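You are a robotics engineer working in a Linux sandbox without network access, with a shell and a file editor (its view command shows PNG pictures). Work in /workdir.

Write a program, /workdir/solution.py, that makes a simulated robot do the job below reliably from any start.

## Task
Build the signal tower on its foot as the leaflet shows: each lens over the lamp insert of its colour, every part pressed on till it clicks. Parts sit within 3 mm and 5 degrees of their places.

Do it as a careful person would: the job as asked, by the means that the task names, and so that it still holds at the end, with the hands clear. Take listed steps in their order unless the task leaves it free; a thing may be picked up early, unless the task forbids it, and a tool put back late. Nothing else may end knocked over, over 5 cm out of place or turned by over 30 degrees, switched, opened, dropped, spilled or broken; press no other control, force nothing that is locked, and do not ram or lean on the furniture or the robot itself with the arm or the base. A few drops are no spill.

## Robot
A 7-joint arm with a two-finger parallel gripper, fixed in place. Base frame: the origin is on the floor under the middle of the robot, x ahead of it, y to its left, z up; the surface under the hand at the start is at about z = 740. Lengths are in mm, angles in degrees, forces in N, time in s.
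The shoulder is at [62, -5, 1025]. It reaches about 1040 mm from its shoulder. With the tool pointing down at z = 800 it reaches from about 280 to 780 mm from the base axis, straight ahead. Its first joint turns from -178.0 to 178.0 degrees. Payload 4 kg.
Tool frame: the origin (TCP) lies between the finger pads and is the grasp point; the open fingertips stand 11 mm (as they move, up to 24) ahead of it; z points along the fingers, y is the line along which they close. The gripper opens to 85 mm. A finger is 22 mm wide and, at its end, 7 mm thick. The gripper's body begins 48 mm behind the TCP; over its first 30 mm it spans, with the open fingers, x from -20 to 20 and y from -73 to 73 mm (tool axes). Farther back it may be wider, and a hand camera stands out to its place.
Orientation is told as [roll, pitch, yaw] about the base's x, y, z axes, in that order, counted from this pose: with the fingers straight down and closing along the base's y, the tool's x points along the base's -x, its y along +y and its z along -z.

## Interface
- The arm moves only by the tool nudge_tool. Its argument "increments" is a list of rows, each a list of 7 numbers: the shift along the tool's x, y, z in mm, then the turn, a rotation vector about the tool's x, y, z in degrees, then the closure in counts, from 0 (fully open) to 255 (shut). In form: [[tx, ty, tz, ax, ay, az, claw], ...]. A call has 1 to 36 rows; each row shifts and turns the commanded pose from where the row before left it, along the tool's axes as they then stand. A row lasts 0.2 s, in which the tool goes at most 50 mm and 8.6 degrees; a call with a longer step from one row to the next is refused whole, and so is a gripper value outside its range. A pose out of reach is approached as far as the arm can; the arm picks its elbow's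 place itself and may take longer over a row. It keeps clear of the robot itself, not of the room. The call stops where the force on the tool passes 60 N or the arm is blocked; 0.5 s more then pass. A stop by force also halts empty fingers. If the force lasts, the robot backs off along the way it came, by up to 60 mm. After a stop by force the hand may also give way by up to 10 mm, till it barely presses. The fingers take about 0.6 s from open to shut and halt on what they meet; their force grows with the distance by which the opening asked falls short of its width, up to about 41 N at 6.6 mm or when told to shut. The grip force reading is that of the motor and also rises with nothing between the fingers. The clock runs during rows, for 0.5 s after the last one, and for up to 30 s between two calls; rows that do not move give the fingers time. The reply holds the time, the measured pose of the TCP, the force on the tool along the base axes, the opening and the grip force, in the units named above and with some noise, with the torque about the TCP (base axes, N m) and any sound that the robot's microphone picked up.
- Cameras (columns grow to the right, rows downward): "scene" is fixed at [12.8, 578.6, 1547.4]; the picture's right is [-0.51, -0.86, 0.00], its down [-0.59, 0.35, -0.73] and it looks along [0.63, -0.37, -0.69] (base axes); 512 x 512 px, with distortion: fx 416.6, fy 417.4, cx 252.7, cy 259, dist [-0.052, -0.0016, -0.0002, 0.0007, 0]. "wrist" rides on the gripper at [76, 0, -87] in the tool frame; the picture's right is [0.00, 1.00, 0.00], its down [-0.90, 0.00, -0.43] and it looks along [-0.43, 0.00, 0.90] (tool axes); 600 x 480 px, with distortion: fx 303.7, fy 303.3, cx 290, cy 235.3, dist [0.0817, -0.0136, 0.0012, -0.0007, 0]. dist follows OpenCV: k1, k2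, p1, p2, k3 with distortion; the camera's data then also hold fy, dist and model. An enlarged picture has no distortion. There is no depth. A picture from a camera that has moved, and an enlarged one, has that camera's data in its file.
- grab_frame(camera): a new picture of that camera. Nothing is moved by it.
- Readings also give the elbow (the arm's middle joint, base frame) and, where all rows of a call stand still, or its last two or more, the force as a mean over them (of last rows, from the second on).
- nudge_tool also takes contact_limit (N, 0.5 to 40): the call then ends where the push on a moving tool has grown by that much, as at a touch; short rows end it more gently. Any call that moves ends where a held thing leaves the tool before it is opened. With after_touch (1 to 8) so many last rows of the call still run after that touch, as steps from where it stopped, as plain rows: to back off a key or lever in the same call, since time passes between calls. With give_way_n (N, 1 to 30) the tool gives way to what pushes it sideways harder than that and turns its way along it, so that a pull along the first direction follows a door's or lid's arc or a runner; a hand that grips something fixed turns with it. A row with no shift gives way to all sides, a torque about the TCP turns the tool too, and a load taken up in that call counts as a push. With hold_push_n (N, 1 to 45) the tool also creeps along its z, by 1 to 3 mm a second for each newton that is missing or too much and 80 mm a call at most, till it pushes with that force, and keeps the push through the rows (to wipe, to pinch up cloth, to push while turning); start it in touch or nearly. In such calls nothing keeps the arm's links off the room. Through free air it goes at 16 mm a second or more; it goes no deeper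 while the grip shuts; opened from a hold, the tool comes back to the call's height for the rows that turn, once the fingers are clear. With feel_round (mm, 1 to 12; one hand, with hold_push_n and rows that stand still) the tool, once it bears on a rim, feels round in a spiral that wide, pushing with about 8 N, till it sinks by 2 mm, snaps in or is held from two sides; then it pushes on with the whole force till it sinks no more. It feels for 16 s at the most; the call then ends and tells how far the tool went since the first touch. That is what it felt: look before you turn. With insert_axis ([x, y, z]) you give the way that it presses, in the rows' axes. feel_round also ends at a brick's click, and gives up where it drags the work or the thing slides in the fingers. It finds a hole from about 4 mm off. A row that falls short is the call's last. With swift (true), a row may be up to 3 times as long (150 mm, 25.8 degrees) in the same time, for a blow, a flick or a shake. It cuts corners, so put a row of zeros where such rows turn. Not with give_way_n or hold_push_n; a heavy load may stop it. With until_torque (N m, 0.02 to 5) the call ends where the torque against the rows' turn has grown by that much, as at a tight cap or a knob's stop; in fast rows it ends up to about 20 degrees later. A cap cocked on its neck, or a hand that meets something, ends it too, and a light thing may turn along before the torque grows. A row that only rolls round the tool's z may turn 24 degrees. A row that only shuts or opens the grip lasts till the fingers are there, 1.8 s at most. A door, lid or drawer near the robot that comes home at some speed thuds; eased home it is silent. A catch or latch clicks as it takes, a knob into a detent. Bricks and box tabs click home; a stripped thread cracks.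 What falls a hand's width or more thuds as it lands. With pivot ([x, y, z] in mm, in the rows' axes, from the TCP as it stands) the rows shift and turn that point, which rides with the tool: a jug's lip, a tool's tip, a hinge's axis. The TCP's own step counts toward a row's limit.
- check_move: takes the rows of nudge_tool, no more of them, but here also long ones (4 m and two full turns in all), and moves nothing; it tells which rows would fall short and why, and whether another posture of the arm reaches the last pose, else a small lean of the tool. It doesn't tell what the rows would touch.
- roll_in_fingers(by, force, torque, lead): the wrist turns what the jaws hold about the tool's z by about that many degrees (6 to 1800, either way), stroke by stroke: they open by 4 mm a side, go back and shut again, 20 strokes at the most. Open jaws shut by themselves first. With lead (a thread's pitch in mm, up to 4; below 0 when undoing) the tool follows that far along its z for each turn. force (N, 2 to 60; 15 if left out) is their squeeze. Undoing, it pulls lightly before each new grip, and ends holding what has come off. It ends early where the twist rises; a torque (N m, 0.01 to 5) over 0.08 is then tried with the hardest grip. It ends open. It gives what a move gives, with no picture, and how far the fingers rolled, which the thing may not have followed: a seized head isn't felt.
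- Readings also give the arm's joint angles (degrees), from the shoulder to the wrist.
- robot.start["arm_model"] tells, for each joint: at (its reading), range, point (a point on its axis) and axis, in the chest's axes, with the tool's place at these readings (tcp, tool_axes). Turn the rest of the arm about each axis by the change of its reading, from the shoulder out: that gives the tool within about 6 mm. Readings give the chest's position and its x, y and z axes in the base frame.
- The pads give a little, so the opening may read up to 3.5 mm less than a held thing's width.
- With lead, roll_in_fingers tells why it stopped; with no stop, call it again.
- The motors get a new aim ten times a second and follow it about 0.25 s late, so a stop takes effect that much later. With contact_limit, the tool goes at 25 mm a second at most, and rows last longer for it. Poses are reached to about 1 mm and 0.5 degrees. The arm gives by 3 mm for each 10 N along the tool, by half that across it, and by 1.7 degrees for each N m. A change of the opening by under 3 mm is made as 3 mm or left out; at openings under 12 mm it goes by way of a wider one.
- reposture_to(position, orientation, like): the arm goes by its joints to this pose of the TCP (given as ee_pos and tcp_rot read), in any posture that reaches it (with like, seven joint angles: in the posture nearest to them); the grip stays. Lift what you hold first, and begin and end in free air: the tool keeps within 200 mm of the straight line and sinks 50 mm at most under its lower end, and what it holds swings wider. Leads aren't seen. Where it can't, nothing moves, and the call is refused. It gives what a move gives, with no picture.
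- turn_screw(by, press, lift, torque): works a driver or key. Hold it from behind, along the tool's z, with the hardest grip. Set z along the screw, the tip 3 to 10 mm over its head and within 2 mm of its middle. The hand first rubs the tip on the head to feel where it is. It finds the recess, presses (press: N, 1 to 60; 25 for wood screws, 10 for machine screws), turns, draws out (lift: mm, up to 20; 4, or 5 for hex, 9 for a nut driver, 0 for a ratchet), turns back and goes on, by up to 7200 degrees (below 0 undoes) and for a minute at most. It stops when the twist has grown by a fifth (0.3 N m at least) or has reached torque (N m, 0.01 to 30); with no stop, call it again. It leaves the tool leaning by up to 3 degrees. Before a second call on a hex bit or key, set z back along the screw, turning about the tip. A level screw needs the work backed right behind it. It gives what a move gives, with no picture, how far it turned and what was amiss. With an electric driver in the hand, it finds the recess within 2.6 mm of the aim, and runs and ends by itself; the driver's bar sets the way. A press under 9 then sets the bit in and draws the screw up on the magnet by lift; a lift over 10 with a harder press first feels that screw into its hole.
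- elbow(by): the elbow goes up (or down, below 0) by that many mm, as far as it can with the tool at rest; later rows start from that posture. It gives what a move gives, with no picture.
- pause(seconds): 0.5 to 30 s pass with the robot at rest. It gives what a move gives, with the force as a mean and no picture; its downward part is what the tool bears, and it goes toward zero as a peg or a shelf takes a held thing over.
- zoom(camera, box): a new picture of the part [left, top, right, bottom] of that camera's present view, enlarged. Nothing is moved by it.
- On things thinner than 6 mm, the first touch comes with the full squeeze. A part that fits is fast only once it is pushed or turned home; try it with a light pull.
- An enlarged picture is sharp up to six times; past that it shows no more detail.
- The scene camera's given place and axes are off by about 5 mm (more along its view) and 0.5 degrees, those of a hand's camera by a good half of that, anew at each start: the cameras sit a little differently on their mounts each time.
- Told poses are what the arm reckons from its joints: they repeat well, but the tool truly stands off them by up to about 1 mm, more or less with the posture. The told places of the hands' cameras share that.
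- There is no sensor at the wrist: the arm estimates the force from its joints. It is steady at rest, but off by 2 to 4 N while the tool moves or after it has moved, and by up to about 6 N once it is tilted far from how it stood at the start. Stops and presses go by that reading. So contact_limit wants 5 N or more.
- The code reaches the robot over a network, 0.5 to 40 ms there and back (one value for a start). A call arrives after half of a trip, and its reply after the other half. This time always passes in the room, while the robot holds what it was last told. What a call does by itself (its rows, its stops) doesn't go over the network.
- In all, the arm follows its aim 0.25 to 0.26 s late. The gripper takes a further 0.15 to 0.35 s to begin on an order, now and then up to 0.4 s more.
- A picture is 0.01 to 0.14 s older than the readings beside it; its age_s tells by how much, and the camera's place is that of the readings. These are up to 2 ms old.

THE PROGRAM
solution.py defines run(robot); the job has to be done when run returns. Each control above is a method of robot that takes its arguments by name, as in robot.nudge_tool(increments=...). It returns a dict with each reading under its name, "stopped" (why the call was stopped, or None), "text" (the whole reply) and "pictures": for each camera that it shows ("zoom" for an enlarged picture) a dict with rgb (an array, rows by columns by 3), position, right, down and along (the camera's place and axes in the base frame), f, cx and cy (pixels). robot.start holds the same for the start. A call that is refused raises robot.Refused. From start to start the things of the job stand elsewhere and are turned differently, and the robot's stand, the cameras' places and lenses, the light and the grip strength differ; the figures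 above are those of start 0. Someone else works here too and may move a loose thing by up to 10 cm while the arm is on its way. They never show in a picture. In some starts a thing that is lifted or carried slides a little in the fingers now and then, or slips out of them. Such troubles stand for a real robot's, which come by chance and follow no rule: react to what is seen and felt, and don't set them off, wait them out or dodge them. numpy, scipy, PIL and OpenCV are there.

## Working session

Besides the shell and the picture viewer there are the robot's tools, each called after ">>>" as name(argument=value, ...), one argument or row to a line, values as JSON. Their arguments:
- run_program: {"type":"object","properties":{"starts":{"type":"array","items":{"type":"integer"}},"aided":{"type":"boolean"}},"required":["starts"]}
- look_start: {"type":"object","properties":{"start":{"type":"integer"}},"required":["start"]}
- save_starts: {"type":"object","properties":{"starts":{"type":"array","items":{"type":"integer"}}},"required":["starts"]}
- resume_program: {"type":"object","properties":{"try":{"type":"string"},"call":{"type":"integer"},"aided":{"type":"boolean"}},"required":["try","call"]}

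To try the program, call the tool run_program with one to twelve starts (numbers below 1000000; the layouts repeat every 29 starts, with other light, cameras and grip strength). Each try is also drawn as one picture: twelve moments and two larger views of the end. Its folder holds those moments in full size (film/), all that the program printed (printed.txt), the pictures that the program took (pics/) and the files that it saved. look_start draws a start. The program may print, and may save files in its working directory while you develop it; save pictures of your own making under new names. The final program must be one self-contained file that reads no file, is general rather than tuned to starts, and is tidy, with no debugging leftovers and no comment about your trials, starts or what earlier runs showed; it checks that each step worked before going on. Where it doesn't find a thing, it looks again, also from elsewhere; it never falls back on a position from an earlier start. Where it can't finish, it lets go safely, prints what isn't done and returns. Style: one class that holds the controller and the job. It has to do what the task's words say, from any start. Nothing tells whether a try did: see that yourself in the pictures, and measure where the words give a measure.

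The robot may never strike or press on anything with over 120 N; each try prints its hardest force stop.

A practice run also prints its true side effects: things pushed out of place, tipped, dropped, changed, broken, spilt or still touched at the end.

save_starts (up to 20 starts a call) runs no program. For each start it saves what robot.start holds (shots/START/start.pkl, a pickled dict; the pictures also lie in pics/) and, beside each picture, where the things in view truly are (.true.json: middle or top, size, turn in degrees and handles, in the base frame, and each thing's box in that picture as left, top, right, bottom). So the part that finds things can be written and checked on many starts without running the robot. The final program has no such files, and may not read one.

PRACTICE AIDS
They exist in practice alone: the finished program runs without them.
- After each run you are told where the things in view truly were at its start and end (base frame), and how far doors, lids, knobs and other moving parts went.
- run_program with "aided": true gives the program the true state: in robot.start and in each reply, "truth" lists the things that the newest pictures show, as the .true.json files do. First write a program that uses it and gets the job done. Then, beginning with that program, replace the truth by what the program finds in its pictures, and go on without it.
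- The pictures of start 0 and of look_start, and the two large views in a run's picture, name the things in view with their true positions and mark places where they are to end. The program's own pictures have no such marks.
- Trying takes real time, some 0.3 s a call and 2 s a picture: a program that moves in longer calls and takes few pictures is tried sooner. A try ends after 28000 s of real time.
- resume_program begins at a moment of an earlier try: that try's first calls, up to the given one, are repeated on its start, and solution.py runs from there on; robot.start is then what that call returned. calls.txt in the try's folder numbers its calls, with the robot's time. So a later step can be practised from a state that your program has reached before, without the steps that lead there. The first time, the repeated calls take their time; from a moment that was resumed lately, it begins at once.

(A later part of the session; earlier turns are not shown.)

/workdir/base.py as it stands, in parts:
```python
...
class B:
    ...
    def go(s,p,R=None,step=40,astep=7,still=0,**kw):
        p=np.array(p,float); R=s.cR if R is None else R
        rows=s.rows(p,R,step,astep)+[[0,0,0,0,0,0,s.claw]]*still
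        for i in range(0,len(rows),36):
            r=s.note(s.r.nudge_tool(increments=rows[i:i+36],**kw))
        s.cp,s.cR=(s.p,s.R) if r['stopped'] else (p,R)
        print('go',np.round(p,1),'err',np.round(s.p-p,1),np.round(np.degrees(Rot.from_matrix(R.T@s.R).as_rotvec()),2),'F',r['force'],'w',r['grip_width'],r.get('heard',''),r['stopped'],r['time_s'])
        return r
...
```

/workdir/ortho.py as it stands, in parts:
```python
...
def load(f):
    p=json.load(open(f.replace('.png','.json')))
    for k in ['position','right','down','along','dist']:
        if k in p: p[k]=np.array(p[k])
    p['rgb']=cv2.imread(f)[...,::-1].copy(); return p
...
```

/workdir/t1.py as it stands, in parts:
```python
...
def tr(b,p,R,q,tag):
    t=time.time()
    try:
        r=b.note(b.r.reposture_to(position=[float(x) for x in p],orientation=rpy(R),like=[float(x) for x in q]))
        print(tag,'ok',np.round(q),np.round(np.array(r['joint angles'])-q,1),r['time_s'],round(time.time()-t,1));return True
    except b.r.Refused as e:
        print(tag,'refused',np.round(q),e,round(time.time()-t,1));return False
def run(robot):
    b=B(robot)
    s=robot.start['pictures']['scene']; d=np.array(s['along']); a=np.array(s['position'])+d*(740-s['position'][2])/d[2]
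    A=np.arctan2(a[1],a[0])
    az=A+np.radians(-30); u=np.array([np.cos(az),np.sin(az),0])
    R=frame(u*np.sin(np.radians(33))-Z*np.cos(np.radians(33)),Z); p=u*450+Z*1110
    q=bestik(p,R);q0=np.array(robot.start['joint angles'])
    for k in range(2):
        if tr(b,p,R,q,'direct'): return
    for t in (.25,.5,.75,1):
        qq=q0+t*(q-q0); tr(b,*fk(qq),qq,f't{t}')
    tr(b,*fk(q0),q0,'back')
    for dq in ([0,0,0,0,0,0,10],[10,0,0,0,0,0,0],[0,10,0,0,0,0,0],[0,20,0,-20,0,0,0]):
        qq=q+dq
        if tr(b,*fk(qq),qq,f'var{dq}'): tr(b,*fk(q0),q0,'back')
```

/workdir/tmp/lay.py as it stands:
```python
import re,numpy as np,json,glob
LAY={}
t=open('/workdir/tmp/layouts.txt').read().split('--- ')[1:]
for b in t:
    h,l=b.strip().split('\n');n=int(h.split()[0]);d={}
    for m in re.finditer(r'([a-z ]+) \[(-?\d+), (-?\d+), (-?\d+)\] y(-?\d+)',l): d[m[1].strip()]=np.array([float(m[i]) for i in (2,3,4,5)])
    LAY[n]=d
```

```bash
cd /workdir; cat > main.py <<'E'
"""Builds the signal tower on its foot, in the order of the leaflet.

Every part is a solid of revolution, so its pose is a base point and an axis.
Poses come from fitting a part's outline to the edges in the wrist camera's
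pictures: on the table, in the fingers and on the tower alike. A part is picked
with a grip that also allows setting it on upright, is set on without force,
and is then pressed home with the fingertips. Lengths are in mm.
"""
from itertools import product
from types import SimpleNamespace as Record

import cv2
import numpy as np
from scipy.ndimage import map_coordinates, maximum_filter
from scipy.spatial.transform import Rotation

# ---------------------------------------------------------------- the parts
ORDER = [(colour, kind) for colour in ("blue", "green", "orange", "red")
         for kind in ("insert", "lens")] + [("black", "buzzer"), ("grey", "cap")]

# Materials. The coloured ones are also the channels of a view, followed by brightness.
MATERIALS = ["blue", "green", "orange", "red", "brass", "black", "grey", "nothing"]
BRASS, BLACK, GREY, NOTHING = range(4, 8)
HUES = [(-137, 35), (126, 35), (20, 11), (3, 11), (37, 9)]  # middle and half width, degrees

# Outlines as (height, radius, material up to the next point); "own" is the part's colour.
SOCKET = [(-7, 27, "black"), (-7, 22.5, "black"), (-1, 22.5, "black"), (0, 21.5, "black"),
          (0, 9, "black"), (-10, 8, "brass"), (-10, 0, None)]
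OUTLINES = {
    "insert": [(0, 0, "grey"), (0, 6, "grey"), (2, 7.5, "grey"), (10, 7.5, "own"),
               (10, 10, "own"), (34, 10, "own"), (35, 9, "own"), (35, 0, None)],
    "lens": [(0, 0, "own"), (0, 27, "own"), (39.5, 27, "black")]
            + [(s + 50, r, m) for s, r, m in SOCKET],
    "buzzer": [(0, 0, "own"), (0, 27, "own"), (30, 27, "own"), (30, 22.5, "own"),
               (36, 22.5, "own"), (37, 21.5, "own"), (37, 0, None)],
    "cap": [(0, 0, "own"), (0, 27, "own"), (14, 27, "own"), (17.5, 17, "own"), (19, 0, None)],
    "foot": [(8, 38, "black"), (12, 38, "black"), (26, 27, "black")]
            + [(s + 53, r, m) for s, r, m in SOCKET],
}
# sink: how deep it enters the part below. band: the heights where the pads may hold it.
# bare: what must stay free of the fingers at its lower end. thumb: opening to press it with.
KINDS = {
    "insert": Record(height=35, radius=10, middle=22.5, sink=10, band=(11, 34), bare=12.5, thumb=0),
    "lens": Record(height=50, radius=27, middle=25, sink=7, band=(3, 42), bare=5, thumb=24),
    "buzzer": Record(height=37, radius=27, middle=17, sink=7, band=(3, 29), bare=4, thumb=0),
    "cap": Record(height=19, radius=27, middle=8, sink=7, band=(1, 14), bare=2.5, thumb=0),
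    "foot": Record(height=53, radius=38, middle=25),
}
PLATE = np.array([55., 45., 8.])  # half length, half width and height of the foot's plate
HOLDER_HEIGHT = 16
LEAFLET = Record(width=420, height=270, lean=np.radians(23))
PRESS_FORCES = (27, 27, 30, 30, 33, 33, 36, 36)  # N, try by try

# ---------------------------------------------------------------- the robot
UP = np.array([0., 0., 1.])
TOOL_DOWN = np.diag([-1., 1., -1.])
FLANGE = np.diag([-1., -1., 1.])
UPPER_ARM, FOREARM, HAND = 420.8, 314.4, 309.5
JOINT_AXES = np.array([[0, 0, 1], [0, 1, 0], [0, 0, -1], [0, 1, 0], [0, 0, -1], [0, 1, 0], [0, 0, -1.]])
JOINT_LIMITS = np.array([170, 120, 170, 141, 170, 113, 170.])
JOINT_GIVE = np.array([1.06, 1.11, .71, .51, .15, .38, 0]) * 1e-6  # rad per N mm
TOOL_GIVE = .28  # mm per N
OPEN = 85.


def unit(v):
    v = np.asarray(v, float)
    return v / np.linalg.norm(v, axis=-1, keepdims=True)


def turn(axis, degrees):
    return Rotation.from_rotvec(np.multiply.outer(np.radians(degrees), axis)).as_matrix()


def heading(degrees):
    return np.array([np.cos(np.radians(degrees)), np.sin(np.radians(degrees)), 0.])


def azimuth(v):
    return np.degrees(np.arctan2(v[1], v[0]))


def square_to(axis):
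    """Two unit vectors square to an axis; the first is level."""
    first = unit(np.cross(UP, axis)) if abs(axis[2]) < .99 else unit(np.cross([0, 1., 0], axis))
    return first, np.cross(axis, first)


def swing(a, b):
    """The shortest rotation that takes direction a to direction b."""
    normal = np.cross(a, b)
    if np.linalg.norm(normal) < 1e-6:
        return np.eye(3) if a @ b > 0 else turn(square_to(a)[0], 180)
    return turn(unit(normal), np.degrees(np.arctan2(np.linalg.norm(normal), a @ b)))


def tool_frame(tilt, towards):
    """The tool leaning from straight down towards an azimuth, with the camera on that side."""
    return turn(UP, towards + 180) @ turn([0, 1., 0], tilt) @ TOOL_DOWN


def segments_of(colour, kind, lift=0.):
    """An outline as rows of (height, radius, next height, next radius, material)."""
    points = OUTLINES[kind]
    return np.array([[s + lift, r, s2 + lift + 1e-3, r2, MATERIALS.index(colour if m == "own" else m)]
                     for (s, r, m), (s2, r2, _) in zip(points, points[1:])])


def cast_solid(eye, rays, segments, base, axis):
    """The distance and material at which each ray meets a solid of revolution."""
    offset = eye - base
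    s0, ds = offset @ axis, (rays @ axis)[:, None]
    s1, r1, s2, r2, material = segments.T
    slope = (r2 - r1) / (s2 - s1)
    reach = r1 + slope * (s0 - s1)
    a = 1 - ds ** 2 - (slope * ds) ** 2
    b = (rays @ offset)[:, None] - s0 * ds - reach * slope * ds
    c = offset @ offset - s0 ** 2 - reach ** 2
    with np.errstate(all="ignore"):
        root = np.sqrt(b * b - a * c)
        t = np.stack([(-b - root) / a, (-b + root) / a])
        share = (s0 + t * ds - s1) / (s2 - s1)
        t = np.where((share >= 0) & (share <= 1) & (t > 0), t, np.inf).min(0)
    depth = t.min(1)
    return depth, np.where(np.isfinite(depth), material[t.argmin(1)], NOTHING).astype(int)


def cast_boxes(eye, rays, boxes):
    """The distance at which each ray meets the first of some axis-aligned boxes."""
    with np.errstate(all="ignore"):
        t = (boxes[None] - eye) / rays[:, None, None]
    enter, leave = t.min(2).max(2), t.max(2).min(2)
    return np.where((enter < leave) & (enter > 0), enter, np.inf).min(1)


def fingertip(opening):
    """How far the fingertips stand ahead of the TCP."""
    return np.sqrt(57.15 ** 2 - (opening / 2 - 6) ** 2) - 33


def hand_boxes(opening):
    """The fingers and their links as boxes in the tool frame: (lower corner, upper corner)."""
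    half, tip = opening / 2, fingertip(opening)
    side = [[(-11, half, tip - 37.5), (11, half + 7, tip)],
            [(-11, half + 7, tip - 37.5), (11, half + 13, tip - 6)],
            [(-14, half, tip - 47), (14, half + 22, tip - 27)],
            [(-19, min(half, 18), tip - 66), (19, min(half + 40, 73), tip - 44)]]
    other = [[(lo[0], -hi[1], lo[2]), (hi[0], -lo[1], hi[2])] for lo, hi in side]
    span = 63 + opening / 8.5
    return np.array(side + other + [[(-20, -span, -100), (20, span, min(tip - 62, -44))]])


def hand_points(opening):
    """Points on the hand, its cameras and the wrist in the tool frame."""
    boxes = [(box, 8) for box in hand_boxes(opening)[[0, 1, 4, 5]]]
    boxes += [(box, 16) for box in hand_boxes(opening)[[2, 3, 6, 7, 8]]]
    boxes += [(box, 18) for box in np.array([[(-55, -20, -122), (-30, 20, -83)],
                                             [(35, -15, -120), (101, 15, -82)],
                                             [(35, -48, -170), (79, 48, -136)]])]
    points = []
    for (low, high), step in boxes:
        grid = np.array(list(product(*(np.linspace(a, b, int(np.ceil((b - a) / step)) + 1)
                                       for a, b in zip(low, high)))))
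        points.append(grid[((grid == low) | (grid == high)).any(1)])
    ring = np.array([heading(a) for a in range(0, 360, 30)])
    points += [ring * (40 if z > -140 else 48) + UP * z for z in range(-80, -330, -22)]
    return np.vstack(points)


def cone(base, axis, length, radius, top_radius=None):
    """A cylinder or cut cone, as the function that gives points' distances from it."""
    slope = 0 if top_radius is None else (top_radius - radius) / length

    def distance(points):
        offset = points - base
        s = offset @ axis
        rho = np.sqrt(np.maximum((offset ** 2).sum(-1) - s ** 2, 0))
        side = (rho - radius - slope * np.clip(s, 0, length)) / np.hypot(1, slope)
        end = np.maximum(-s, s - length)
        return np.hypot(np.maximum(side, 0), np.maximum(end, 0)) + np.minimum(np.maximum(side, end), 0)
    return distance


def block(middle, yaw, half_length, half_width, top):
    """A block that stands on the table, as the function that gives points' distances from it."""
    along, across = heading(yaw), heading(yaw + 90)

    def distance(points):
        offset = points - middle
        gaps = np.stack([np.abs(offset @ along) - half_length, np.abs(offset @ across) - half_width,
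                         points[..., 2] - top])
        return np.linalg.norm(np.maximum(gaps, 0), axis=0) + np.minimum(gaps.max(0), 0)
    return distance


class TowerBuilder:
    """The controller of the arm and the job."""

    def __init__(self, robot):
        self.robot = robot
        self.sounds = []
        self.claw = 0
        self.held = None
        self.read(robot.start)
        self.aim = (self.position, self.rotation)
        self.shoulder = np.array(robot.start["chest position"]) + [60, 0, 0]
        picture = robot.start["pictures"]["wrist"]
        self.mount = self.camera_of(picture)
        self.mount.eye = self.rotation.T @ (self.mount.eye - self.position)
        self.mount.axes = self.rotation.T @ self.mount.axes
        self.mount_shift, self.mount_turn = np.zeros(3), np.zeros(3)
        self.table = 740.
        scene = self.camera_of(robot.start["pictures"]["scene"])
        self.middle = self.on_level(scene, scene.centre[None], self.table)[0]
        self.white = None
        self.parts = [self.new_part(colour, kind) for colour, kind in ORDER]
        self.foot = self.new_part("black", "foot")
        self.built = []
        self.plate_yaw = self.holder = self.leaflet = None
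        self.paper = []
        self.places = []

    @staticmethod
    def new_part(colour, kind):
        return Record(name=f"{colour} {kind}", colour=MATERIALS.index(colour), kind=kind, base=None,
                      axis=None, segments=segments_of(colour, kind), **vars(KINDS[kind]))

    # ------------------------------------------------------------ controller
    def read(self, reply):
        """Takes in the readings of a reply. True if the call ran to its end."""
        self.position = np.array(reply["ee_pos"], float)
        self.rotation = Rotation.from_euler("xyz", reply["tcp_rot"], degrees=True).as_matrix() @ TOOL_DOWN
        self.joints = np.array(reply["joint angles"], float)
        self.opening = float(np.clip(reply["grip_width"], 0, OPEN))
        self.force = np.array(reply.get("mean force", reply["force"]), float)
        self.sounds.append(str(reply.get("heard", "")))
        stopped = reply["stopped"]
        if stopped:
            self.aim = (self.position, self.rotation)
        if self.held and ("left the tool" in (stopped or "") or self.opening < self.held.width - 8):
            self.held.part.base = None
            self.held = None
        return not stopped

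    def move(self, position, rotation=None, speed=150, rest=0, **options):
        """Moves the TCP along a straight line. True if nothing stopped it."""
        start, frame = self.aim
        rotation = frame if rotation is None else rotation
        spin = Rotation.from_matrix(frame.T @ rotation).as_rotvec()
        count = int(np.ceil(max(np.linalg.norm(position - start) / (speed * .2),
                                np.degrees(np.linalg.norm(spin)) / 5, 1)))
        rows = []
        for _ in range(count):
            rows.append([*(frame.T @ (position - start) / count).tolist(),
                         *np.degrees(spin / count).tolist(), self.claw])
            frame = frame @ Rotation.from_rotvec(spin / count).as_matrix()
        rows += [[0] * 6 + [self.claw]] * rest
        self.aim = (position, rotation)
        return all(self.read(self.robot.nudge_tool(increments=rows[i:i + 36], **options))
                   for i in range(0, len(rows), 36))

    def rise(self, height, speed=100):
        """Goes straight up; a part that drops on the way doesn't end the move."""
        goal = self.aim[0] + UP * height
        return self.move(goal, speed=speed) or self.move(goal, speed=speed)

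    def grip(self, opening):
        self.claw = int(np.clip(round((OPEN - opening) * 3), 0, 255))
        self.read(self.robot.nudge_tool(increments=[[0] * 6 + [self.claw]]))

    def heard(self, sound, since):
        return any(sound in entry for entry in self.sounds[since:])

    # ------------------------------------------------------------ kinematics
    def chain(self, joints):
        """For rows of joint angles: every joint's place and axis, and the TCP's pose."""
        joints = np.atleast_2d(joints)
        frame, place = np.eye(3)[None], np.tile(self.shoulder, (len(joints), 1))
        places, axes = [], []
        for i, length in enumerate((0, 0, UPPER_ARM, 0, FOREARM, 0, HAND)):
            frame = frame @ turn(JOINT_AXES[i], joints[:, i])
            places.append(place)
            axes.append(frame @ JOINT_AXES[i])
            place = place + length * frame[:, :, 2]
        return Record(places=np.stack(places, 1), axes=np.stack(axes, 1), tcp=place, tool=frame @ FLANGE)

    def postures(self, position, rotation):
        """Joint angles that reach a pose, for several places of the elbow, and how awkward each is."""
        wrist = position - HAND * rotation[:, 2] - self.shoulder
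        cosine = (wrist @ wrist - UPPER_ARM ** 2 - FOREARM ** 2) / (2 * UPPER_ARM * FOREARM)
        if abs(cosine) > .985:
            return np.zeros((0, 7)), np.zeros(0)
        q3 = np.radians(np.arange(-60, 61, 15))
        q4 = np.full_like(q3, np.arccos(cosine))
        out, side = FOREARM * np.sin(q4) * np.cos(q3), -FOREARM * np.sin(q4) * np.sin(q3)
        level = np.sqrt(np.maximum(wrist[0] ** 2 + wrist[1] ** 2 - side ** 2, 0))
        q1 = np.arctan2(wrist[1], wrist[0]) - np.arctan2(side, level)
        q2 = np.arctan2(level, wrist[2]) - np.arctan2(out, UPPER_ARM + FOREARM * cosine)
        arm = Rotation.from_euler("ZYZ", np.c_[q1, q2, -q3]).as_matrix() @ turn(JOINT_AXES[3], np.degrees(q4))
        m = arm.transpose(0, 2, 1) @ rotation @ FLANGE
        q = np.degrees(np.c_[q1, q2, q3, q4, -np.arctan2(m[:, 1, 2], m[:, 0, 2]),
                             np.arccos(np.clip(m[:, 2, 2], -1, 1)), -np.arctan2(m[:, 2, 1], -m[:, 2, 0])])
        q = q[level > 100]
        q = (np.vstack([q, q * [1, 1, 1, 1, 1, -1, 1] + [0, 0, 0, 0, 180, 0, 180]]) + 180) % 360 - 180
        q = q[(np.abs(q) < JOINT_LIMITS).all(1) & (q[:, 1] > -5)]
        awkward = (np.abs(q) @ [0, 0, .4, 0, .12, 0, .08] + 2 * np.maximum(np.abs(q) - JOINT_LIMITS + 15, 0).sum(1)
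                   + 2.5 * np.maximum(25 - np.abs(q[:, 5]), 0) + 1.5 * np.maximum(38 - q[:, 3], 0))
        return q, awkward

    def posture(self, position, rotation, near, lift=0):
        """The best posture for a pose that can also be reached so much higher, and its cost."""
        q, cost = self.postures(position, rotation)
        if lift and len(q):
            raised, awkward = self.postures(position + UP * lift, rotation)
            if not len(raised):
                return None, np.inf
            apart = np.abs(q[:, None] - raised).max(2)
            cost = np.where(apart.min(1) < 25, np.maximum(cost, awkward[apart.argmin(1)]), np.inf)
        if not np.isfinite(cost).any():
            return None, np.inf
        cost = cost + .12 * np.abs(q - near).max(1)
        return q[cost.argmin()], cost.min()

    def give(self):
        """How far the arm gives, in mm per N, under a force from straight below."""
        chain = self.chain(self.joints)
        jacobian = np.cross(chain.axes[0], chain.tcp[0] - chain.places[0])
        return jacobian.T @ (JOINT_GIVE * jacobian[:, 2]) + TOOL_GIVE * UP

    # ------------------------------------------------------------ obstacles and travel
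    def loose(self):
        """The parts that lie somewhere, known or not."""
        return [p for p in self.parts[len(self.built):] if not (self.held and p is self.held.part)]

    def rim(self):
        """The middle of the face that takes the next part."""
        shells = [p for p in self.built if p.kind != "insert"]
        return self.foot.base + UP * (self.foot.height + sum(p.height - p.sink for p in shells))

    def summit(self):
        """The middle of the tower's highest face."""
        last = self.built[-1] if self.built else None
        return self.rim() + UP * (last.height - last.sink if last and last.kind == "insert" else 0)

    def obstacles(self, without=None):
        """Distance functions of all that stands on the table."""
        things = [cone(p.base, p.axis, p.height, p.radius) for p in self.loose()
                  if p.base is not None and p is not without]
        if self.foot.base is not None:
            base = self.foot.base
            things += [cone(base, UP, 12, 38), cone(base + UP * 12, UP, 14, 38, 27),
                       cone(base, UP, self.rim()[2] - base[2] - 7, 27),
                       cone(base, UP, self.rim()[2] - base[2], 27 if len(self.built) == len(ORDER) else 22.5),
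                       cone(base, UP, self.summit()[2] - base[2], 10)]
        if self.plate_yaw is not None:
            things += [block(self.foot.base, self.plate_yaw, PLATE[0], PLATE[1], self.table + PLATE[2]),
                       block(self.foot.base, self.plate_yaw, PLATE[0] + 23, 12, self.table + PLATE[2])]
        if self.holder:
            things.append(block(*self.holder, self.table + HOLDER_HEIGHT))
        if self.leaflet:
            things.append(self.leaflet_distance)
        return things

    def leaflet_distance(self, points):
        middle, yaw, half_width = self.leaflet
        offset = points - middle
        behind = offset @ heading(yaw)
        return np.max([offset[..., 2] * np.sin(LEAFLET.lean) - behind * np.cos(LEAFLET.lean),
                       np.abs(offset @ heading(yaw + 90)) - half_width,
                       offset[..., 2] - LEAFLET.height], axis=0) - 6

    @staticmethod
    def clearance(points, obstacles):
        return min((distance(points).min() for distance in obstacles), default=np.inf)

    @staticmethod
    def hull_points(part, base, axis):
        """Points on the cylinder round a part."""
        u, v = square_to(axis)
        ring = np.array([heading(a)[:2] for a in range(0, 360, 30)]) @ [u, v] * part.radius
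        return np.vstack([base + axis * s + ring for s in np.linspace(0, part.height, 4)])

    def arm_clearance(self, joints, obstacles):
        """The room that is left round the upper arm and the forearm."""
        places = self.chain(joints).places
        share = np.linspace(0, 1, 9)[:, None, None]
        points = np.concatenate([places[:, i] + share * (places[:, j] - places[:, i]) for i, j in ((0, 3), (3, 5))])
        return min(self.clearance(points, obstacles), points[..., 2].min() - self.table) - 55

    def hop_is_free(self, start, goal, points, obstacles, margin):
        """Whether the straight way in joint angles keeps clear, and near the straight line."""
        steps = int(np.abs(goal - start).max() / 2.5) + 3
        joints = np.linspace(start, goal, steps)
        chain = self.chain(joints)
        if chain.tcp[:, 2].min() < chain.tcp[[0, -1], 2].min() - 30:
            return False
        swept = chain.tcp[:, None] + points @ chain.tool.transpose(0, 2, 1)
        room = np.min([distance(swept).min(1) for distance in obstacles] + [swept[..., 2].min(1) - self.table], 0)
        away = np.minimum(*(np.linalg.norm(swept - end, axis=2).max(1) + np.maximum(gap, 0) * 5
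                            for end, gap in ((swept[0], room[0] - 1), (swept[-1], room[-1] - 1))))
        return (room > np.minimum(margin, away / 6)).all() and self.arm_clearance(joints, obstacles) > 0

    def travel(self, position, rotation, joints):
        """Goes to a pose in a given posture, lifting the arm on the way as far as needed."""
        points = hand_points(self.opening)[::2]
        if self.held:
            points = np.vstack([points, self.hull_points(self.held.part, self.held.base, self.held.axis)])
        obstacles, start, lift = self.obstacles(), self.joints, np.eye(7)[1]
        for first, last in sorted(product((0, 4, 8, 13, 19, 26, 35), repeat=2), key=lambda pair: sum(pair)):
            way = [start] + [q - lift * by for q, by in ((start, first), (joints, last)) if by] + [joints]
            if all(self.hop_is_free(a, b, points, obstacles, 22) for a, b in zip(way, way[1:])):
                break
        else:
            return False
        for q in way[1:-1]:
            chain = self.chain(q)
            if not self.hop(chain.tcp[0], chain.tool[0], q):
                return False
        return self.hop(position, rotation, joints)

    def hop(self, position, rotation, joints):
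        """One move by the joints. A move that is refused is halved, and at last made in rows."""
        angles = Rotation.from_matrix(rotation @ TOOL_DOWN).as_euler("xyz", degrees=True)
        if np.abs(joints - self.joints).max() < 12:
            return self.move(position, rotation)
        try:
            reply = self.robot.reposture_to(position=position.tolist(), orientation=angles.tolist(),
                                            like=joints.tolist())
        except self.robot.Refused:
            halfway = (self.joints + joints) / 2
            chain = self.chain(halfway)
            if not self.hop(chain.tcp[0], chain.tool[0], halfway):
                return False
            if np.abs(joints - self.joints).max() > 1.5 * np.abs(joints - halfway).max():
                return self.move(position, rotation)
            return self.hop(position, rotation, joints)
        self.aim = (position, rotation)
        return self.read(reply)

    def visit(self, position, rotation):
        """Travels to a pose in free air, in the best posture."""
        joints, _ = self.posture(position, rotation, self.joints)
        points = position + hand_points(self.opening) @ rotation.T
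        return (joints is not None and self.clearance(points, self.obstacles()) > 5
                and self.travel(position, rotation, joints))

    # ------------------------------------------------------------ pictures
    @staticmethod
    def camera_of(picture):
        return Record(eye=np.array(picture["position"], float),
                      axes=np.column_stack([picture["right"], picture["down"], picture["along"]]),
                      focal=np.array([picture["f"], picture.get("fy", picture["f"])]),
                      centre=np.array([picture["cx"], picture["cy"]]),
                      dist=np.array(picture.get("dist", np.zeros(5)), float),
                      size=np.array(picture["rgb"].shape[1::-1]))

    @staticmethod
    def project(camera, points):
        local = (points - camera.eye) @ camera.axes
        xy = local[..., :2] / np.maximum(local[..., 2:], 1)
        if camera.dist.any():
            k1, k2, p1, p2, _ = camera.dist
            r2 = np.minimum((xy ** 2).sum(-1, keepdims=True), 3)
            xy = xy * (1 + k1 * r2 + k2 * r2 ** 2 + 2 * (xy @ [p2, p1])[..., None]) + r2 * [p2, p1]
        return xy * camera.focal + camera.centre

    @staticmethod
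    def rays(camera, pixels):
        xy = cv2.undistortPoints(((pixels - camera.centre) / camera.focal).reshape(-1, 1, 2),
                                 np.eye(3), camera.dist)[:, 0]
        return unit(np.c_[xy, np.ones(len(xy))]) @ camera.axes.T

    def on_level(self, camera, pixels, height):
        """Where the rays through some pixels meet a level plane."""
        rays = self.rays(camera, pixels)
        return camera.eye + rays * ((height - camera.eye[2]) / np.minimum(rays[:, 2], -.05))[:, None]

    def look(self, at=None, radius=0):
        """A view of the wrist camera: the whole picture, or the ball round a place enlarged."""
        if at is None:
            return self.view_of(self.robot.grab_frame(camera="wrist")["pictures"]["wrist"])
        local = self.rotation.T @ (at - self.position)
        pixels = self.project(self.mount, local + radius * np.vstack([np.eye(3), -np.eye(3)]))
        half = max(np.ptp(pixels, axis=0).max() / 2, 40) * np.array([1.25, 1])
        half = half * min(1, (self.mount.size / 2 / half).min())
        middle = np.clip(pixels.mean(0), half, self.mount.size - half)
        box = np.r_[middle - half, middle + half].tolist()
        return self.view_of(self.robot.zoom(camera="wrist", box=box)["pictures"]["zoom"])

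    def view_of(self, picture):
        """A picture's corrected camera, with a channel for each colour and one for brightness."""
        view = self.camera_of(picture)
        view.eye = view.eye + self.rotation @ self.mount_shift
        view.axes = Rotation.from_rotvec(self.rotation @ self.mount_turn).as_matrix() @ view.axes
        view.position, view.rotation, view.boxes = self.position, self.rotation, hand_boxes(self.opening)
        rgb = cv2.GaussianBlur(picture["rgb"].astype(np.float32), (0, 0), .7)
        if self.white is None:
            self.white = np.median(rgb[rgb.shape[0] // 4:rgb.shape[0] // 2].reshape(-1, 3), axis=0)
        red, green, blue = (rgb / self.white).transpose(2, 0, 1)
        view.value = np.maximum(np.maximum(red, green), blue)
        view.chroma = (red - (green + blue) / 2 + .866j * (green - blue)) / (view.value + .1)
        hue = np.angle(view.chroma, deg=True)
        view.channels = np.stack([np.abs(view.chroma) * np.maximum(1 - ((hue - middle) / width) ** 4, 0)
                                  for middle, width in HUES] + [np.log(view.value + .1)])
        return view

    @staticmethod
    def hand_depth(view, rays):
        return cast_boxes(view.rotation.T @ (view.eye - view.position), rays @ view.rotation, view.boxes)

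    # ------------------------------------------------------------ fitting outlines
    def edges(self, view, segments, base, axis, others):
        """The edges that a solid shows in a view, and the contrast to expect across each."""
        u, v = square_to(axis)
        offset = view.eye - base
        angles = np.linspace(0, 2 * np.pi, 48, endpoint=False)[:, None]
        points, tangents = [], []
        for s, r in np.unique(np.vstack([segments[:, :2], segments[:, 2:4]]).round(1), axis=0):
            if r > 0:
                points.append(base + s * axis + r * (np.cos(angles) * u + np.sin(angles) * v))
                tangents.append(np.cos(angles) * v - np.sin(angles) * u)
        for s1, r1, s2, r2, _ in segments[segments[:, 2] - segments[:, 0] > 3]:
            cosine = (r1 + (r2 - r1) / (s2 - s1) * (offset @ axis - s1)) / np.hypot(offset @ u, offset @ v)
            count = int((s2 - s1) / r1 * 8) + 1
            share = (np.arange(count)[:, None] + .5) / count
            for sign in (-1, 1) if abs(cosine) < 1 else ():
                angle = np.arctan2(offset @ v, offset @ u) + sign * np.arccos(cosine)
                out = np.cos(angle) * u + np.sin(angle) * v
                line = (s2 - s1) * axis + (r2 - r1) * out
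                points.append(base + s1 * axis + r1 * out + share * line)
                tangents.append(np.tile(unit(line), (count, 1)))
        points = np.vstack(points)
        distance = np.linalg.norm(points - view.eye, axis=1)
        normals = unit(np.cross(points - view.eye, np.vstack(tangents)))
        rays = unit(np.vstack([points - .12 * normals, points + .12 * normals]) - view.eye)
        depth, material = (x.reshape(2, -1) for x in cast_solid(view.eye, rays, segments, base, axis))
        real = (depth.max(0) > distance - 1.5) & (material[0] != material[1])
        points, normals, distance, depth, material = (points[real], normals[real], distance[real],
                                                      depth[:, real], material[:, real])
        rays = rays[np.tile(real, 2)]
        pixels = self.project(view, points)
        seen = ((pixels > 3) & (pixels < view.size - 4)).all(1)
        hits = [cast_solid(view.eye, rays, *other) for other in others]
        for other_depth, other_material in hits + [(self.hand_depth(view, rays), np.full(len(rays), BLACK))]:
            other_depth, other_material = other_depth.reshape(2, -1), other_material.reshape(2, -1)
            seen &= other_depth.min(0) > distance - 1.5
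            material = np.where(other_depth < depth, other_material, material)
            depth = np.minimum(depth, other_depth)
        keep = seen & (material[0] != material[1])
        first, side = material.min(0)[keep], np.where(material[0] < material[1], 1, -1)[keep]
        step = (self.project(view, points + normals) - pixels)[keep]
        return Record(points=points[keep], normals=normals[keep], pixels=pixels[keep], step=step,
                      scale=np.linalg.norm(step, axis=1), channel=np.minimum(first, BLACK), faint=first == GREY,
                      gain=side / np.select([first < BLACK, first == BLACK], [.22, -.3], .1),
                      seen=seen.mean() if len(seen) else 0)

    @staticmethod
    def contrast(view, edges, pixels, gap):
        """The contrast across edges at pixels (edge, trial, 2), as a share of the expected one."""
        half = (edges.step * np.maximum(gap, 1.3 / edges.scale)[:, None])[:, None]
        channel = np.broadcast_to(edges.channel[:, None], pixels.shape[:2])
        a, b = (map_coordinates(view.channels, [channel, p[..., 1], p[..., 0]], order=1, mode="nearest")
                for p in (pixels - half, pixels + half))
        contrast = (a - b) * edges.gain[:, None]
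        return np.where(edges.faint[:, None], np.abs(contrast), contrast)

    def vote(self, view, segments, base, axis, shifts, others):
        """The best place for a solid on a grid of two deviations along the first two shifts."""
        edges = self.edges(view, segments, base, axis, others)
        if len(edges.points) < 12:
            return 0, base
        grid = np.array(list(product(np.linspace(-2, 2, 13), repeat=2)))
        motion = np.stack([self.project(view, edges.points + shift) - edges.pixels for shift in shifts[:2]], 1)
        contrast = self.contrast(view, edges, edges.pixels[:, None] + grid @ motion, np.linalg.norm(shifts[0]) / 3)
        score = np.clip(contrast, -.5, 1).mean(0) - .004 * (grid ** 2).sum(1)
        return score.max(), base + grid[score.argmax()] @ shifts[:2]

    def refine(self, view, segments, guess, base, axis, shifts, turns, others):
        """Moves a solid onto the edges nearby, held back by how far it may be from a guess."""
        count, total = len(shifts), len(shifts) + len(turns)
        state = np.r_[np.linalg.lstsq(shifts.T, base - guess, rcond=None)[0], np.zeros(len(turns))]
        wide, trials = max(np.linalg.norm(shifts[0]) / 2, 2), np.linspace(-1, 1, 17)
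        information = np.eye(total)
        for window in (wide, wide / 1.5, wide / 2.5, .8, .5, .4):
            edges = self.edges(view, segments, base, axis, others)
            if len(edges.points) < 12:
                return Record(base=base, axis=axis, score=0, seen=0)
            reach = np.maximum(window, 2.2 / edges.scale)
            offsets = reach[:, None] * trials
            contrast = self.contrast(view, edges, edges.pixels[:, None] + offsets[..., None] * edges.step[:, None],
                                     window / 5)
            strength = contrast.max(1)
            peak = np.maximum(contrast - strength[:, None] / 2, 0) * (1.2 - trials ** 2)
            miss = (peak * offsets).sum(1) / (peak.sum(1) + 1e-9)
            pivot = edges.points.mean(0)
            jacobian = np.c_[edges.normals @ shifts.T, np.cross(edges.points - pivot, edges.normals) @ turns.T]
            trust = (np.clip(strength, 0, 1) ** 2 * np.where(edges.faint, .3, 1)
                     / np.maximum(.5, 1.5 / edges.scale) ** 2)
            change = np.zeros(total)
            for _ in range(3):
                weight = trust / (1 + ((miss - jacobian @ change) * 3 / reach) ** 2)
                information = jacobian.T @ (weight[:, None] * jacobian) + np.eye(total)
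                change = np.linalg.solve(information, jacobian.T @ (weight * miss) - state)
            state = state + change
            rotation = Rotation.from_rotvec(change[count:] @ turns).as_matrix()
            base, axis = pivot + rotation @ (base - pivot) + change[:count] @ shifts, rotation @ axis
        edges = self.edges(view, segments, base, axis, others)
        support = np.clip(self.contrast(view, edges, edges.pixels[:, None], .5), 0, 1)
        return Record(base=base, axis=axis, score=support.sum() / max(len(support), 25), seen=edges.seen,
                      covariance=shifts.T @ np.linalg.inv(information)[:count, :count] @ shifts)

    def fit(self, view, segments, guesses, shifts, turns=lambda axis: [], others=()):
        """The pose that suits a view best.

        guesses are (base, axis) pairs; shifts, and turns(axis) in degrees, are
        the ways in which the truth may differ from them, one deviation long.
        """
        shifts = np.array(shifts, float)
        votes = sorted(((*self.vote(view, segments, base, axis, shifts, others), base, axis)
                        for base, axis in guesses), key=lambda vote: -vote[0])
        fits = [self.refine(view, segments, guess, base, axis, shifts,
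                            np.radians(turns(axis)).reshape(-1, 3), others)
                for score, base, guess, axis in votes[:4] if score >= votes[0][0] - .2]
        return max(fits, key=lambda fit: fit.score)

    # ------------------------------------------------------------ finding things
    def tower(self):
        """The foot with what is built on it, as one solid."""
        segments, level = [self.foot.segments], self.foot.height
        for part in self.built:
            segments.append(part.segments + (level - part.sink) * np.array([1, 0, 1, 0, 0]))
            level += 0 if part.kind == "insert" else part.height - part.sink
        return np.vstack(segments), self.foot.base, UP

    def solids_near(self, place, without=None):
        """The solids that may hide what is at a place."""
        solids = [(p.segments, p.base, p.axis) for p in self.loose() if p.base is not None and p is not without
                  and np.linalg.norm(p.base - place) < 130]
        if self.foot.base is not None and without is not self.foot and np.linalg.norm(self.foot.base - place) < 300:
            solids.append(self.tower())
        return solids

    def floor_at(self, place):
        """The height of what a part would lie on at a place."""
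        if self.plate_yaw is not None and block(self.foot.base, self.plate_yaw, *PLATE[:2], np.inf)(place) < 2:
            return self.table + PLATE[2]
        if self.holder and block(*self.holder, np.inf)(place) < -3:
            return self.table + HOLDER_HEIGHT
        return self.table

    def fit_resting(self, view, part, guesses, spread, height=0):
        """Fits a part that stands or lies, from guesses that are good to a spread in mm."""
        def turns(axis):
            return [] if abs(axis[2]) > .9 else [UP * 8, square_to(axis)[0] * 2 * height]
        return self.fit(view, part.segments, guesses, [[spread, 0, 0], [0, spread, 0], [0, 0, height + 1e-3]],
                        turns, self.solids_near(guesses[0][0], part))

    def rests(self, view, part, pixel, axes):
        """Poses with the given axes in which a part would rest with its middle at a pixel."""
        poses = []
        for axis in axes:
            above = (part.radius if abs(axis[2]) < .9 else part.middle if axis[2] > 0
                     else part.height - part.middle)
            floor = self.table
            if part is not self.foot:
                floor = self.floor_at(self.on_level(view, pixel[None], self.table + PLATE[2] + above)[0])
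            poses.append((self.on_level(view, pixel[None], floor + above)[0] - axis * part.middle, axis))
        return poses

    def seeds(self, view, mask, smallest, largest):
        """The middles of those blobs on the table whose half width lies in a range of mm."""
        depth = cv2.GaussianBlur(cv2.distanceTransform(mask.astype(np.uint8), cv2.DIST_L2, 5), (0, 0), 1)
        rows, columns = np.nonzero((depth == maximum_filter(depth, 7)) & (depth > 1.2))
        found = []
        for i in np.argsort(-depth[rows, columns])[:60]:
            pixel, radius = np.array([columns[i], rows[i]], float), depth[rows[i], columns[i]]
            place = self.on_level(view, pixel[None], self.table + 15)[0]
            width = radius * ((place - view.eye) @ view.axes[:, 2]) / view.focal[0]
            if (smallest < width < largest and np.linalg.norm(place[:2]) < 1050
                    and all(np.linalg.norm(pixel - other) > 1.5 * size for other, size in found)):
                found.append((pixel, radius))
        return [pixel for pixel, _ in found[:4]]

    def unexplained(self, view):
        """The pixels that show neither the hand, the leaflet nor a thing that is already placed."""
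        mask = view.beyond_hand.copy()
        outlines = [view.paper] if view.paper is not None else []
        for part in self.loose():
            if part.base is not None:
                outlines.append(self.project(view, self.hull_points(part, part.base, part.axis)))
        if self.foot.base is not None:
            shaft = Record(radius=27, height=self.rim()[2] - self.table)
            outlines += [self.project(view, self.hull_points(*solid, self.foot.base, UP))
                         for solid in ([shaft], [Record(radius=38, height=12)],
                                       [Record(radius=10, height=self.summit()[2] - self.table)])]
        for outline in outlines:
            cv2.fillConvexPoly(mask, cv2.convexHull(np.clip(outline, -2000, 2000).round().astype(np.int32)), 0)
        return mask > 0

    def detect(self, view, part):
        """Looks for a part anywhere in a whole picture and notes its pose."""
        def closed(mask, size=5):
            return cv2.morphologyEx(mask.astype(np.uint8), cv2.MORPH_CLOSE, np.ones((size, size))) > 0

        brightness = view.value / view.level
        if part.kind == "cap":
            around = cv2.medianBlur(np.clip(brightness * 128, 0, 255).astype(np.uint8), 121) / 128
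            mask, widths = (brightness > 1.06 * around) & (np.abs(view.chroma) < .06), (5, 34)
        elif part.colour == BLACK:
            mask = (brightness < .6) & (np.abs(view.chroma) < .15)
            if part is self.foot:
                mask |= (view.channels[BRASS] > .2) & (brightness < 1.3)
            mask, widths = closed(mask, 3), (17, 50)
        else:
            mask, widths = closed(view.channels[part.colour] > .2), (4, 16 if part.kind == "insert" else 36)
        lying = [heading(a) for a in range(0, 360, 15)]
        families = [lying, [UP, -UP]] if part.kind == "insert" else [[UP]] if part is self.foot else [[UP], [-UP] + lying]
        seeds = self.seeds(view, mask & self.unexplained(view), *widths)
        for axes in families:
            fits = [self.fit_resting(view, part, self.rests(view, part, pixel, axes), part.radius / 2.2)
                    for pixel in seeds]
            fits = [fit for fit in fits if fit.score > .6 and fit.seen > .7]
            if fits:
                best = max(fits, key=lambda fit: fit.score)
                part.base, part.axis = best.base, best.axis
                if part.kind == "insert" or best.axis[2] < .9:
                    self.inspect(part, lying + [UP, -UP])
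                return

    def inspect(self, part, axes=None, spread=2.5):
        """Measures a resting part in an enlarged picture; one that isn't there becomes unknown."""
        middle = part.base + part.axis * part.middle
        view = self.look(middle, np.hypot(part.radius, part.height / 2) + 4 * spread)
        if axes:
            guesses = self.rests(view, part, self.project(view, middle), axes)
        else:
            both_ways = part.kind == "insert" and abs(part.axis[2]) < .9
            guesses = [(middle - axis * part.middle, axis) for axis in (part.axis, -part.axis)[:1 + both_ways]]
        fit = self.fit_resting(view, part, guesses, spread, height=.7)
        part.base, part.axis = (fit.base, fit.axis) if fit.score > .55 and fit.seen > .45 else (None, None)
        return part.base is not None

    def scan(self):
        """Takes a whole picture and brings all that it shows up to date."""
        view = self.look()
        pixels = np.mgrid[2:view.size[1]:4, 2:view.size[0]:4][::-1].reshape(2, -1).T
        free = ~np.isfinite(self.hand_depth(view, self.rays(view, pixels))).reshape(view.size[::-1] // 4)
        view.beyond_hand = cv2.resize(cv2.erode(free.astype(np.uint8), np.ones((3, 3))), tuple(view.size))
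        view.level = np.median(view.value[(view.beyond_hand > 0) & (np.abs(view.chroma) < .03) & (view.value > .6)])
        self.find_paper(view)
        self.find_holder(view)
        for part in self.loose():
            if part.base is not None:
                fit = self.fit_resting(view, part, [(part.base, part.axis)], 3)
                if fit.seen > .75 and fit.score < .5:
                    part.base = None
                elif fit.seen > .75 and fit.score > .7 and abs(part.axis[2]) > .9:
                    part.base = fit.base
        rank = ["lens", "foot", "insert", "buzzer", "cap"]
        for part in sorted(self.loose() + [self.foot], key=lambda p: rank.index(p.kind)):
            if part.base is None:
                self.detect(view, part)

    def find_paper(self, view):
        """Notes the outline of the leaflet, which is brighter and warmer than the table."""
        warmth = cv2.GaussianBlur((view.chroma * np.exp(-.7j)).real, (0, 0), 2)
        mask = (view.value > 1.13 * view.level) & (warmth > .028) & (warmth < .15) & (view.beyond_hand > 0)
        mask = cv2.morphologyEx(mask.astype(np.uint8), cv2.MORPH_OPEN, np.ones((5, 5)))
        count, labels, stats, _ = cv2.connectedComponentsWithStats(cv2.dilate(mask, np.ones((9, 9))))
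        view.paper = None
        if count > 1 and stats[1:, 4].max() > 1500:
            view.paper = np.argwhere((labels == stats[1:, 4].argmax() + 1) & (mask > 0))[::3, ::-1].astype(float)
            self.paper.append(self.on_level(view, view.paper, self.table))

    def place_leaflet(self):
        """Takes the longest straight side of the paper that faces the robot as its ground edge."""
        points = np.vstack(self.paper or [np.zeros((0, 3))])
        points = points[np.linalg.norm(points - self.middle, axis=1) < 750]
        if len(points) < 100:
            return
        sides = []
        for yaw in azimuth(points.mean(0)) + np.arange(-50, 50.5, 1):
            behind = points @ heading(yaw)
            front = np.percentile(behind, .2)
            edge = points[behind < front + 12] @ heading(yaw + 90)
            sides.append((len(np.unique(edge // 15)), -np.ptp(behind), yaw, front, *np.percentile(edge, [1, 99])))
        _, _, yaw, front, low, high = max(sides)
        middle = heading(yaw) * front + heading(yaw + 90) * (low + high) / 2 + UP * self.table
        self.leaflet = (middle, yaw, max(LEAFLET.width - (high - low) / 2, LEAFLET.width / 2) + 10)

    def find_holder(self, view):
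        """Notes the wooden insert holder, where it is seen whole."""
        mask = (view.channels[BRASS] > .22) & (view.value > .95 * view.level)
        mask = cv2.morphologyEx(mask.astype(np.uint8), cv2.MORPH_OPEN, np.ones((3, 3)))
        for contour in cv2.findContours(mask, cv2.RETR_EXTERNAL, cv2.CHAIN_APPROX_NONE)[0]:
            points = self.on_level(view, contour[:, 0].astype(float), self.table + HOLDER_HEIGHT)
            (x, y), (length, width), yaw = cv2.minAreaRect(points[:, :2].astype(np.float32))
            if width > length:
                length, width, yaw = width, length, yaw + 90
            if 188 < length < 220 and 36 < width < 60:
                self.holder = (np.array([x, y, self.table]), yaw, length / 2 + 1, width / 2 + 1)

    def find_plate(self, views):
        """Finds how the foot's plate is turned, from the contrast along its sides."""
        share = np.linspace(-.95, .95, 40)[:, None]
        scores = {}
        for yaw, view in product(range(180), views):
            for long, wide, side in ((0, 1, 0), (1, 0, 90), (0, 1, 180), (1, 0, 270)):
                out = heading(yaw + side)
                line = self.foot.base + UP * PLATE[2] + out * PLATE[long] + share * heading(yaw + side + 90) * PLATE[wide]
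                across = self.project(view, line[:, None] + np.linspace(-2, 2, 5)[:, None] * out)
                profile = map_coordinates(view.channels[BLACK], [across[..., 1], across[..., 0]], order=1, mode="nearest")
                scores[yaw] = scores.get(yaw, 0) + np.abs(np.median(np.diff(profile), axis=0)).sum()
        self.plate_yaw = max(scores, key=scores.get)

    def survey(self, wanted):
        """Looks over the table from above, from ever more places, till the wanted things are found."""
        self.grip(OPEN)
        places = [(0, 470, 42), (-28, 470, 42), (28, 470, 42), (-14, 450, 24), (14, 450, 24), (-42, 470, 30),
                  (42, 470, 30), (-14, 640, 42), (14, 640, 42), (-62, 470, 36), (62, 470, 36)]
        for count, (side, radius, tilt) in enumerate(places, 1):
            towards = azimuth(self.middle) + side
            if self.visit(heading(towards) * radius + UP * (self.table + 340), tool_frame(tilt, towards)):
                self.scan()
            if all(part.base is not None for part in wanted) and (count >= 3 or self.plate_yaw is not None):
                return True
        return False

    def calibrate(self):
        """Measures the foot from several sides, which also tells how the camera sits on its mount."""
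        rows, values, views = [], [], []
        outwards = azimuth(self.foot.base)
        for side, tilt, distance in ((-90, 0, 65), (-90, 30, 110), (0, 0, 55), (0, 35, 70), (90, 30, 110), (90, 0, 65)):
            rotation = tool_frame(tilt, outwards + side)
            if not self.visit(self.rim() - rotation[:, 2] * distance, rotation):
                continue
            view = self.look(self.foot.base + UP * 20, 75)
            fit = self.fit(view, self.foot.segments, [(self.foot.base, UP)], np.diag([5, 5, 5]),
                           others=self.solids_near(self.foot.base, self.foot))
            if fit.score < .55:
                continue
            lever = np.cross(np.eye(3), self.rotation.T @ (fit.base - view.eye)).T
            root = np.linalg.cholesky(np.linalg.inv(fit.covariance + .4 ** 2 * np.eye(3))).T
            rows.append(root @ np.c_[np.eye(3), -self.rotation, -self.rotation @ lever])
            values.append(root @ (fit.base - self.foot.base))
            views.append(view)
        if len(views) < 3:
            raise RuntimeError("the foot could not be measured")
        prior = np.diag(1 / np.array([50, 50, 2, 3, 3, 3, .006, .006, .006]))
        solution = np.linalg.lstsq(np.vstack(rows + [prior]), np.concatenate(values + [np.zeros(9)]), rcond=None)[0]
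        self.foot.base = self.foot.base + solution[:3]
        self.mount_shift, self.mount_turn = solution[3:6], solution[6:]
        self.table = self.foot.base[2]
        for view in views:
            view.eye = view.eye + view.rotation @ self.mount_shift
            view.axes = Rotation.from_rotvec(view.rotation @ self.mount_turn).as_matrix() @ view.axes
        self.find_plate(views)
E
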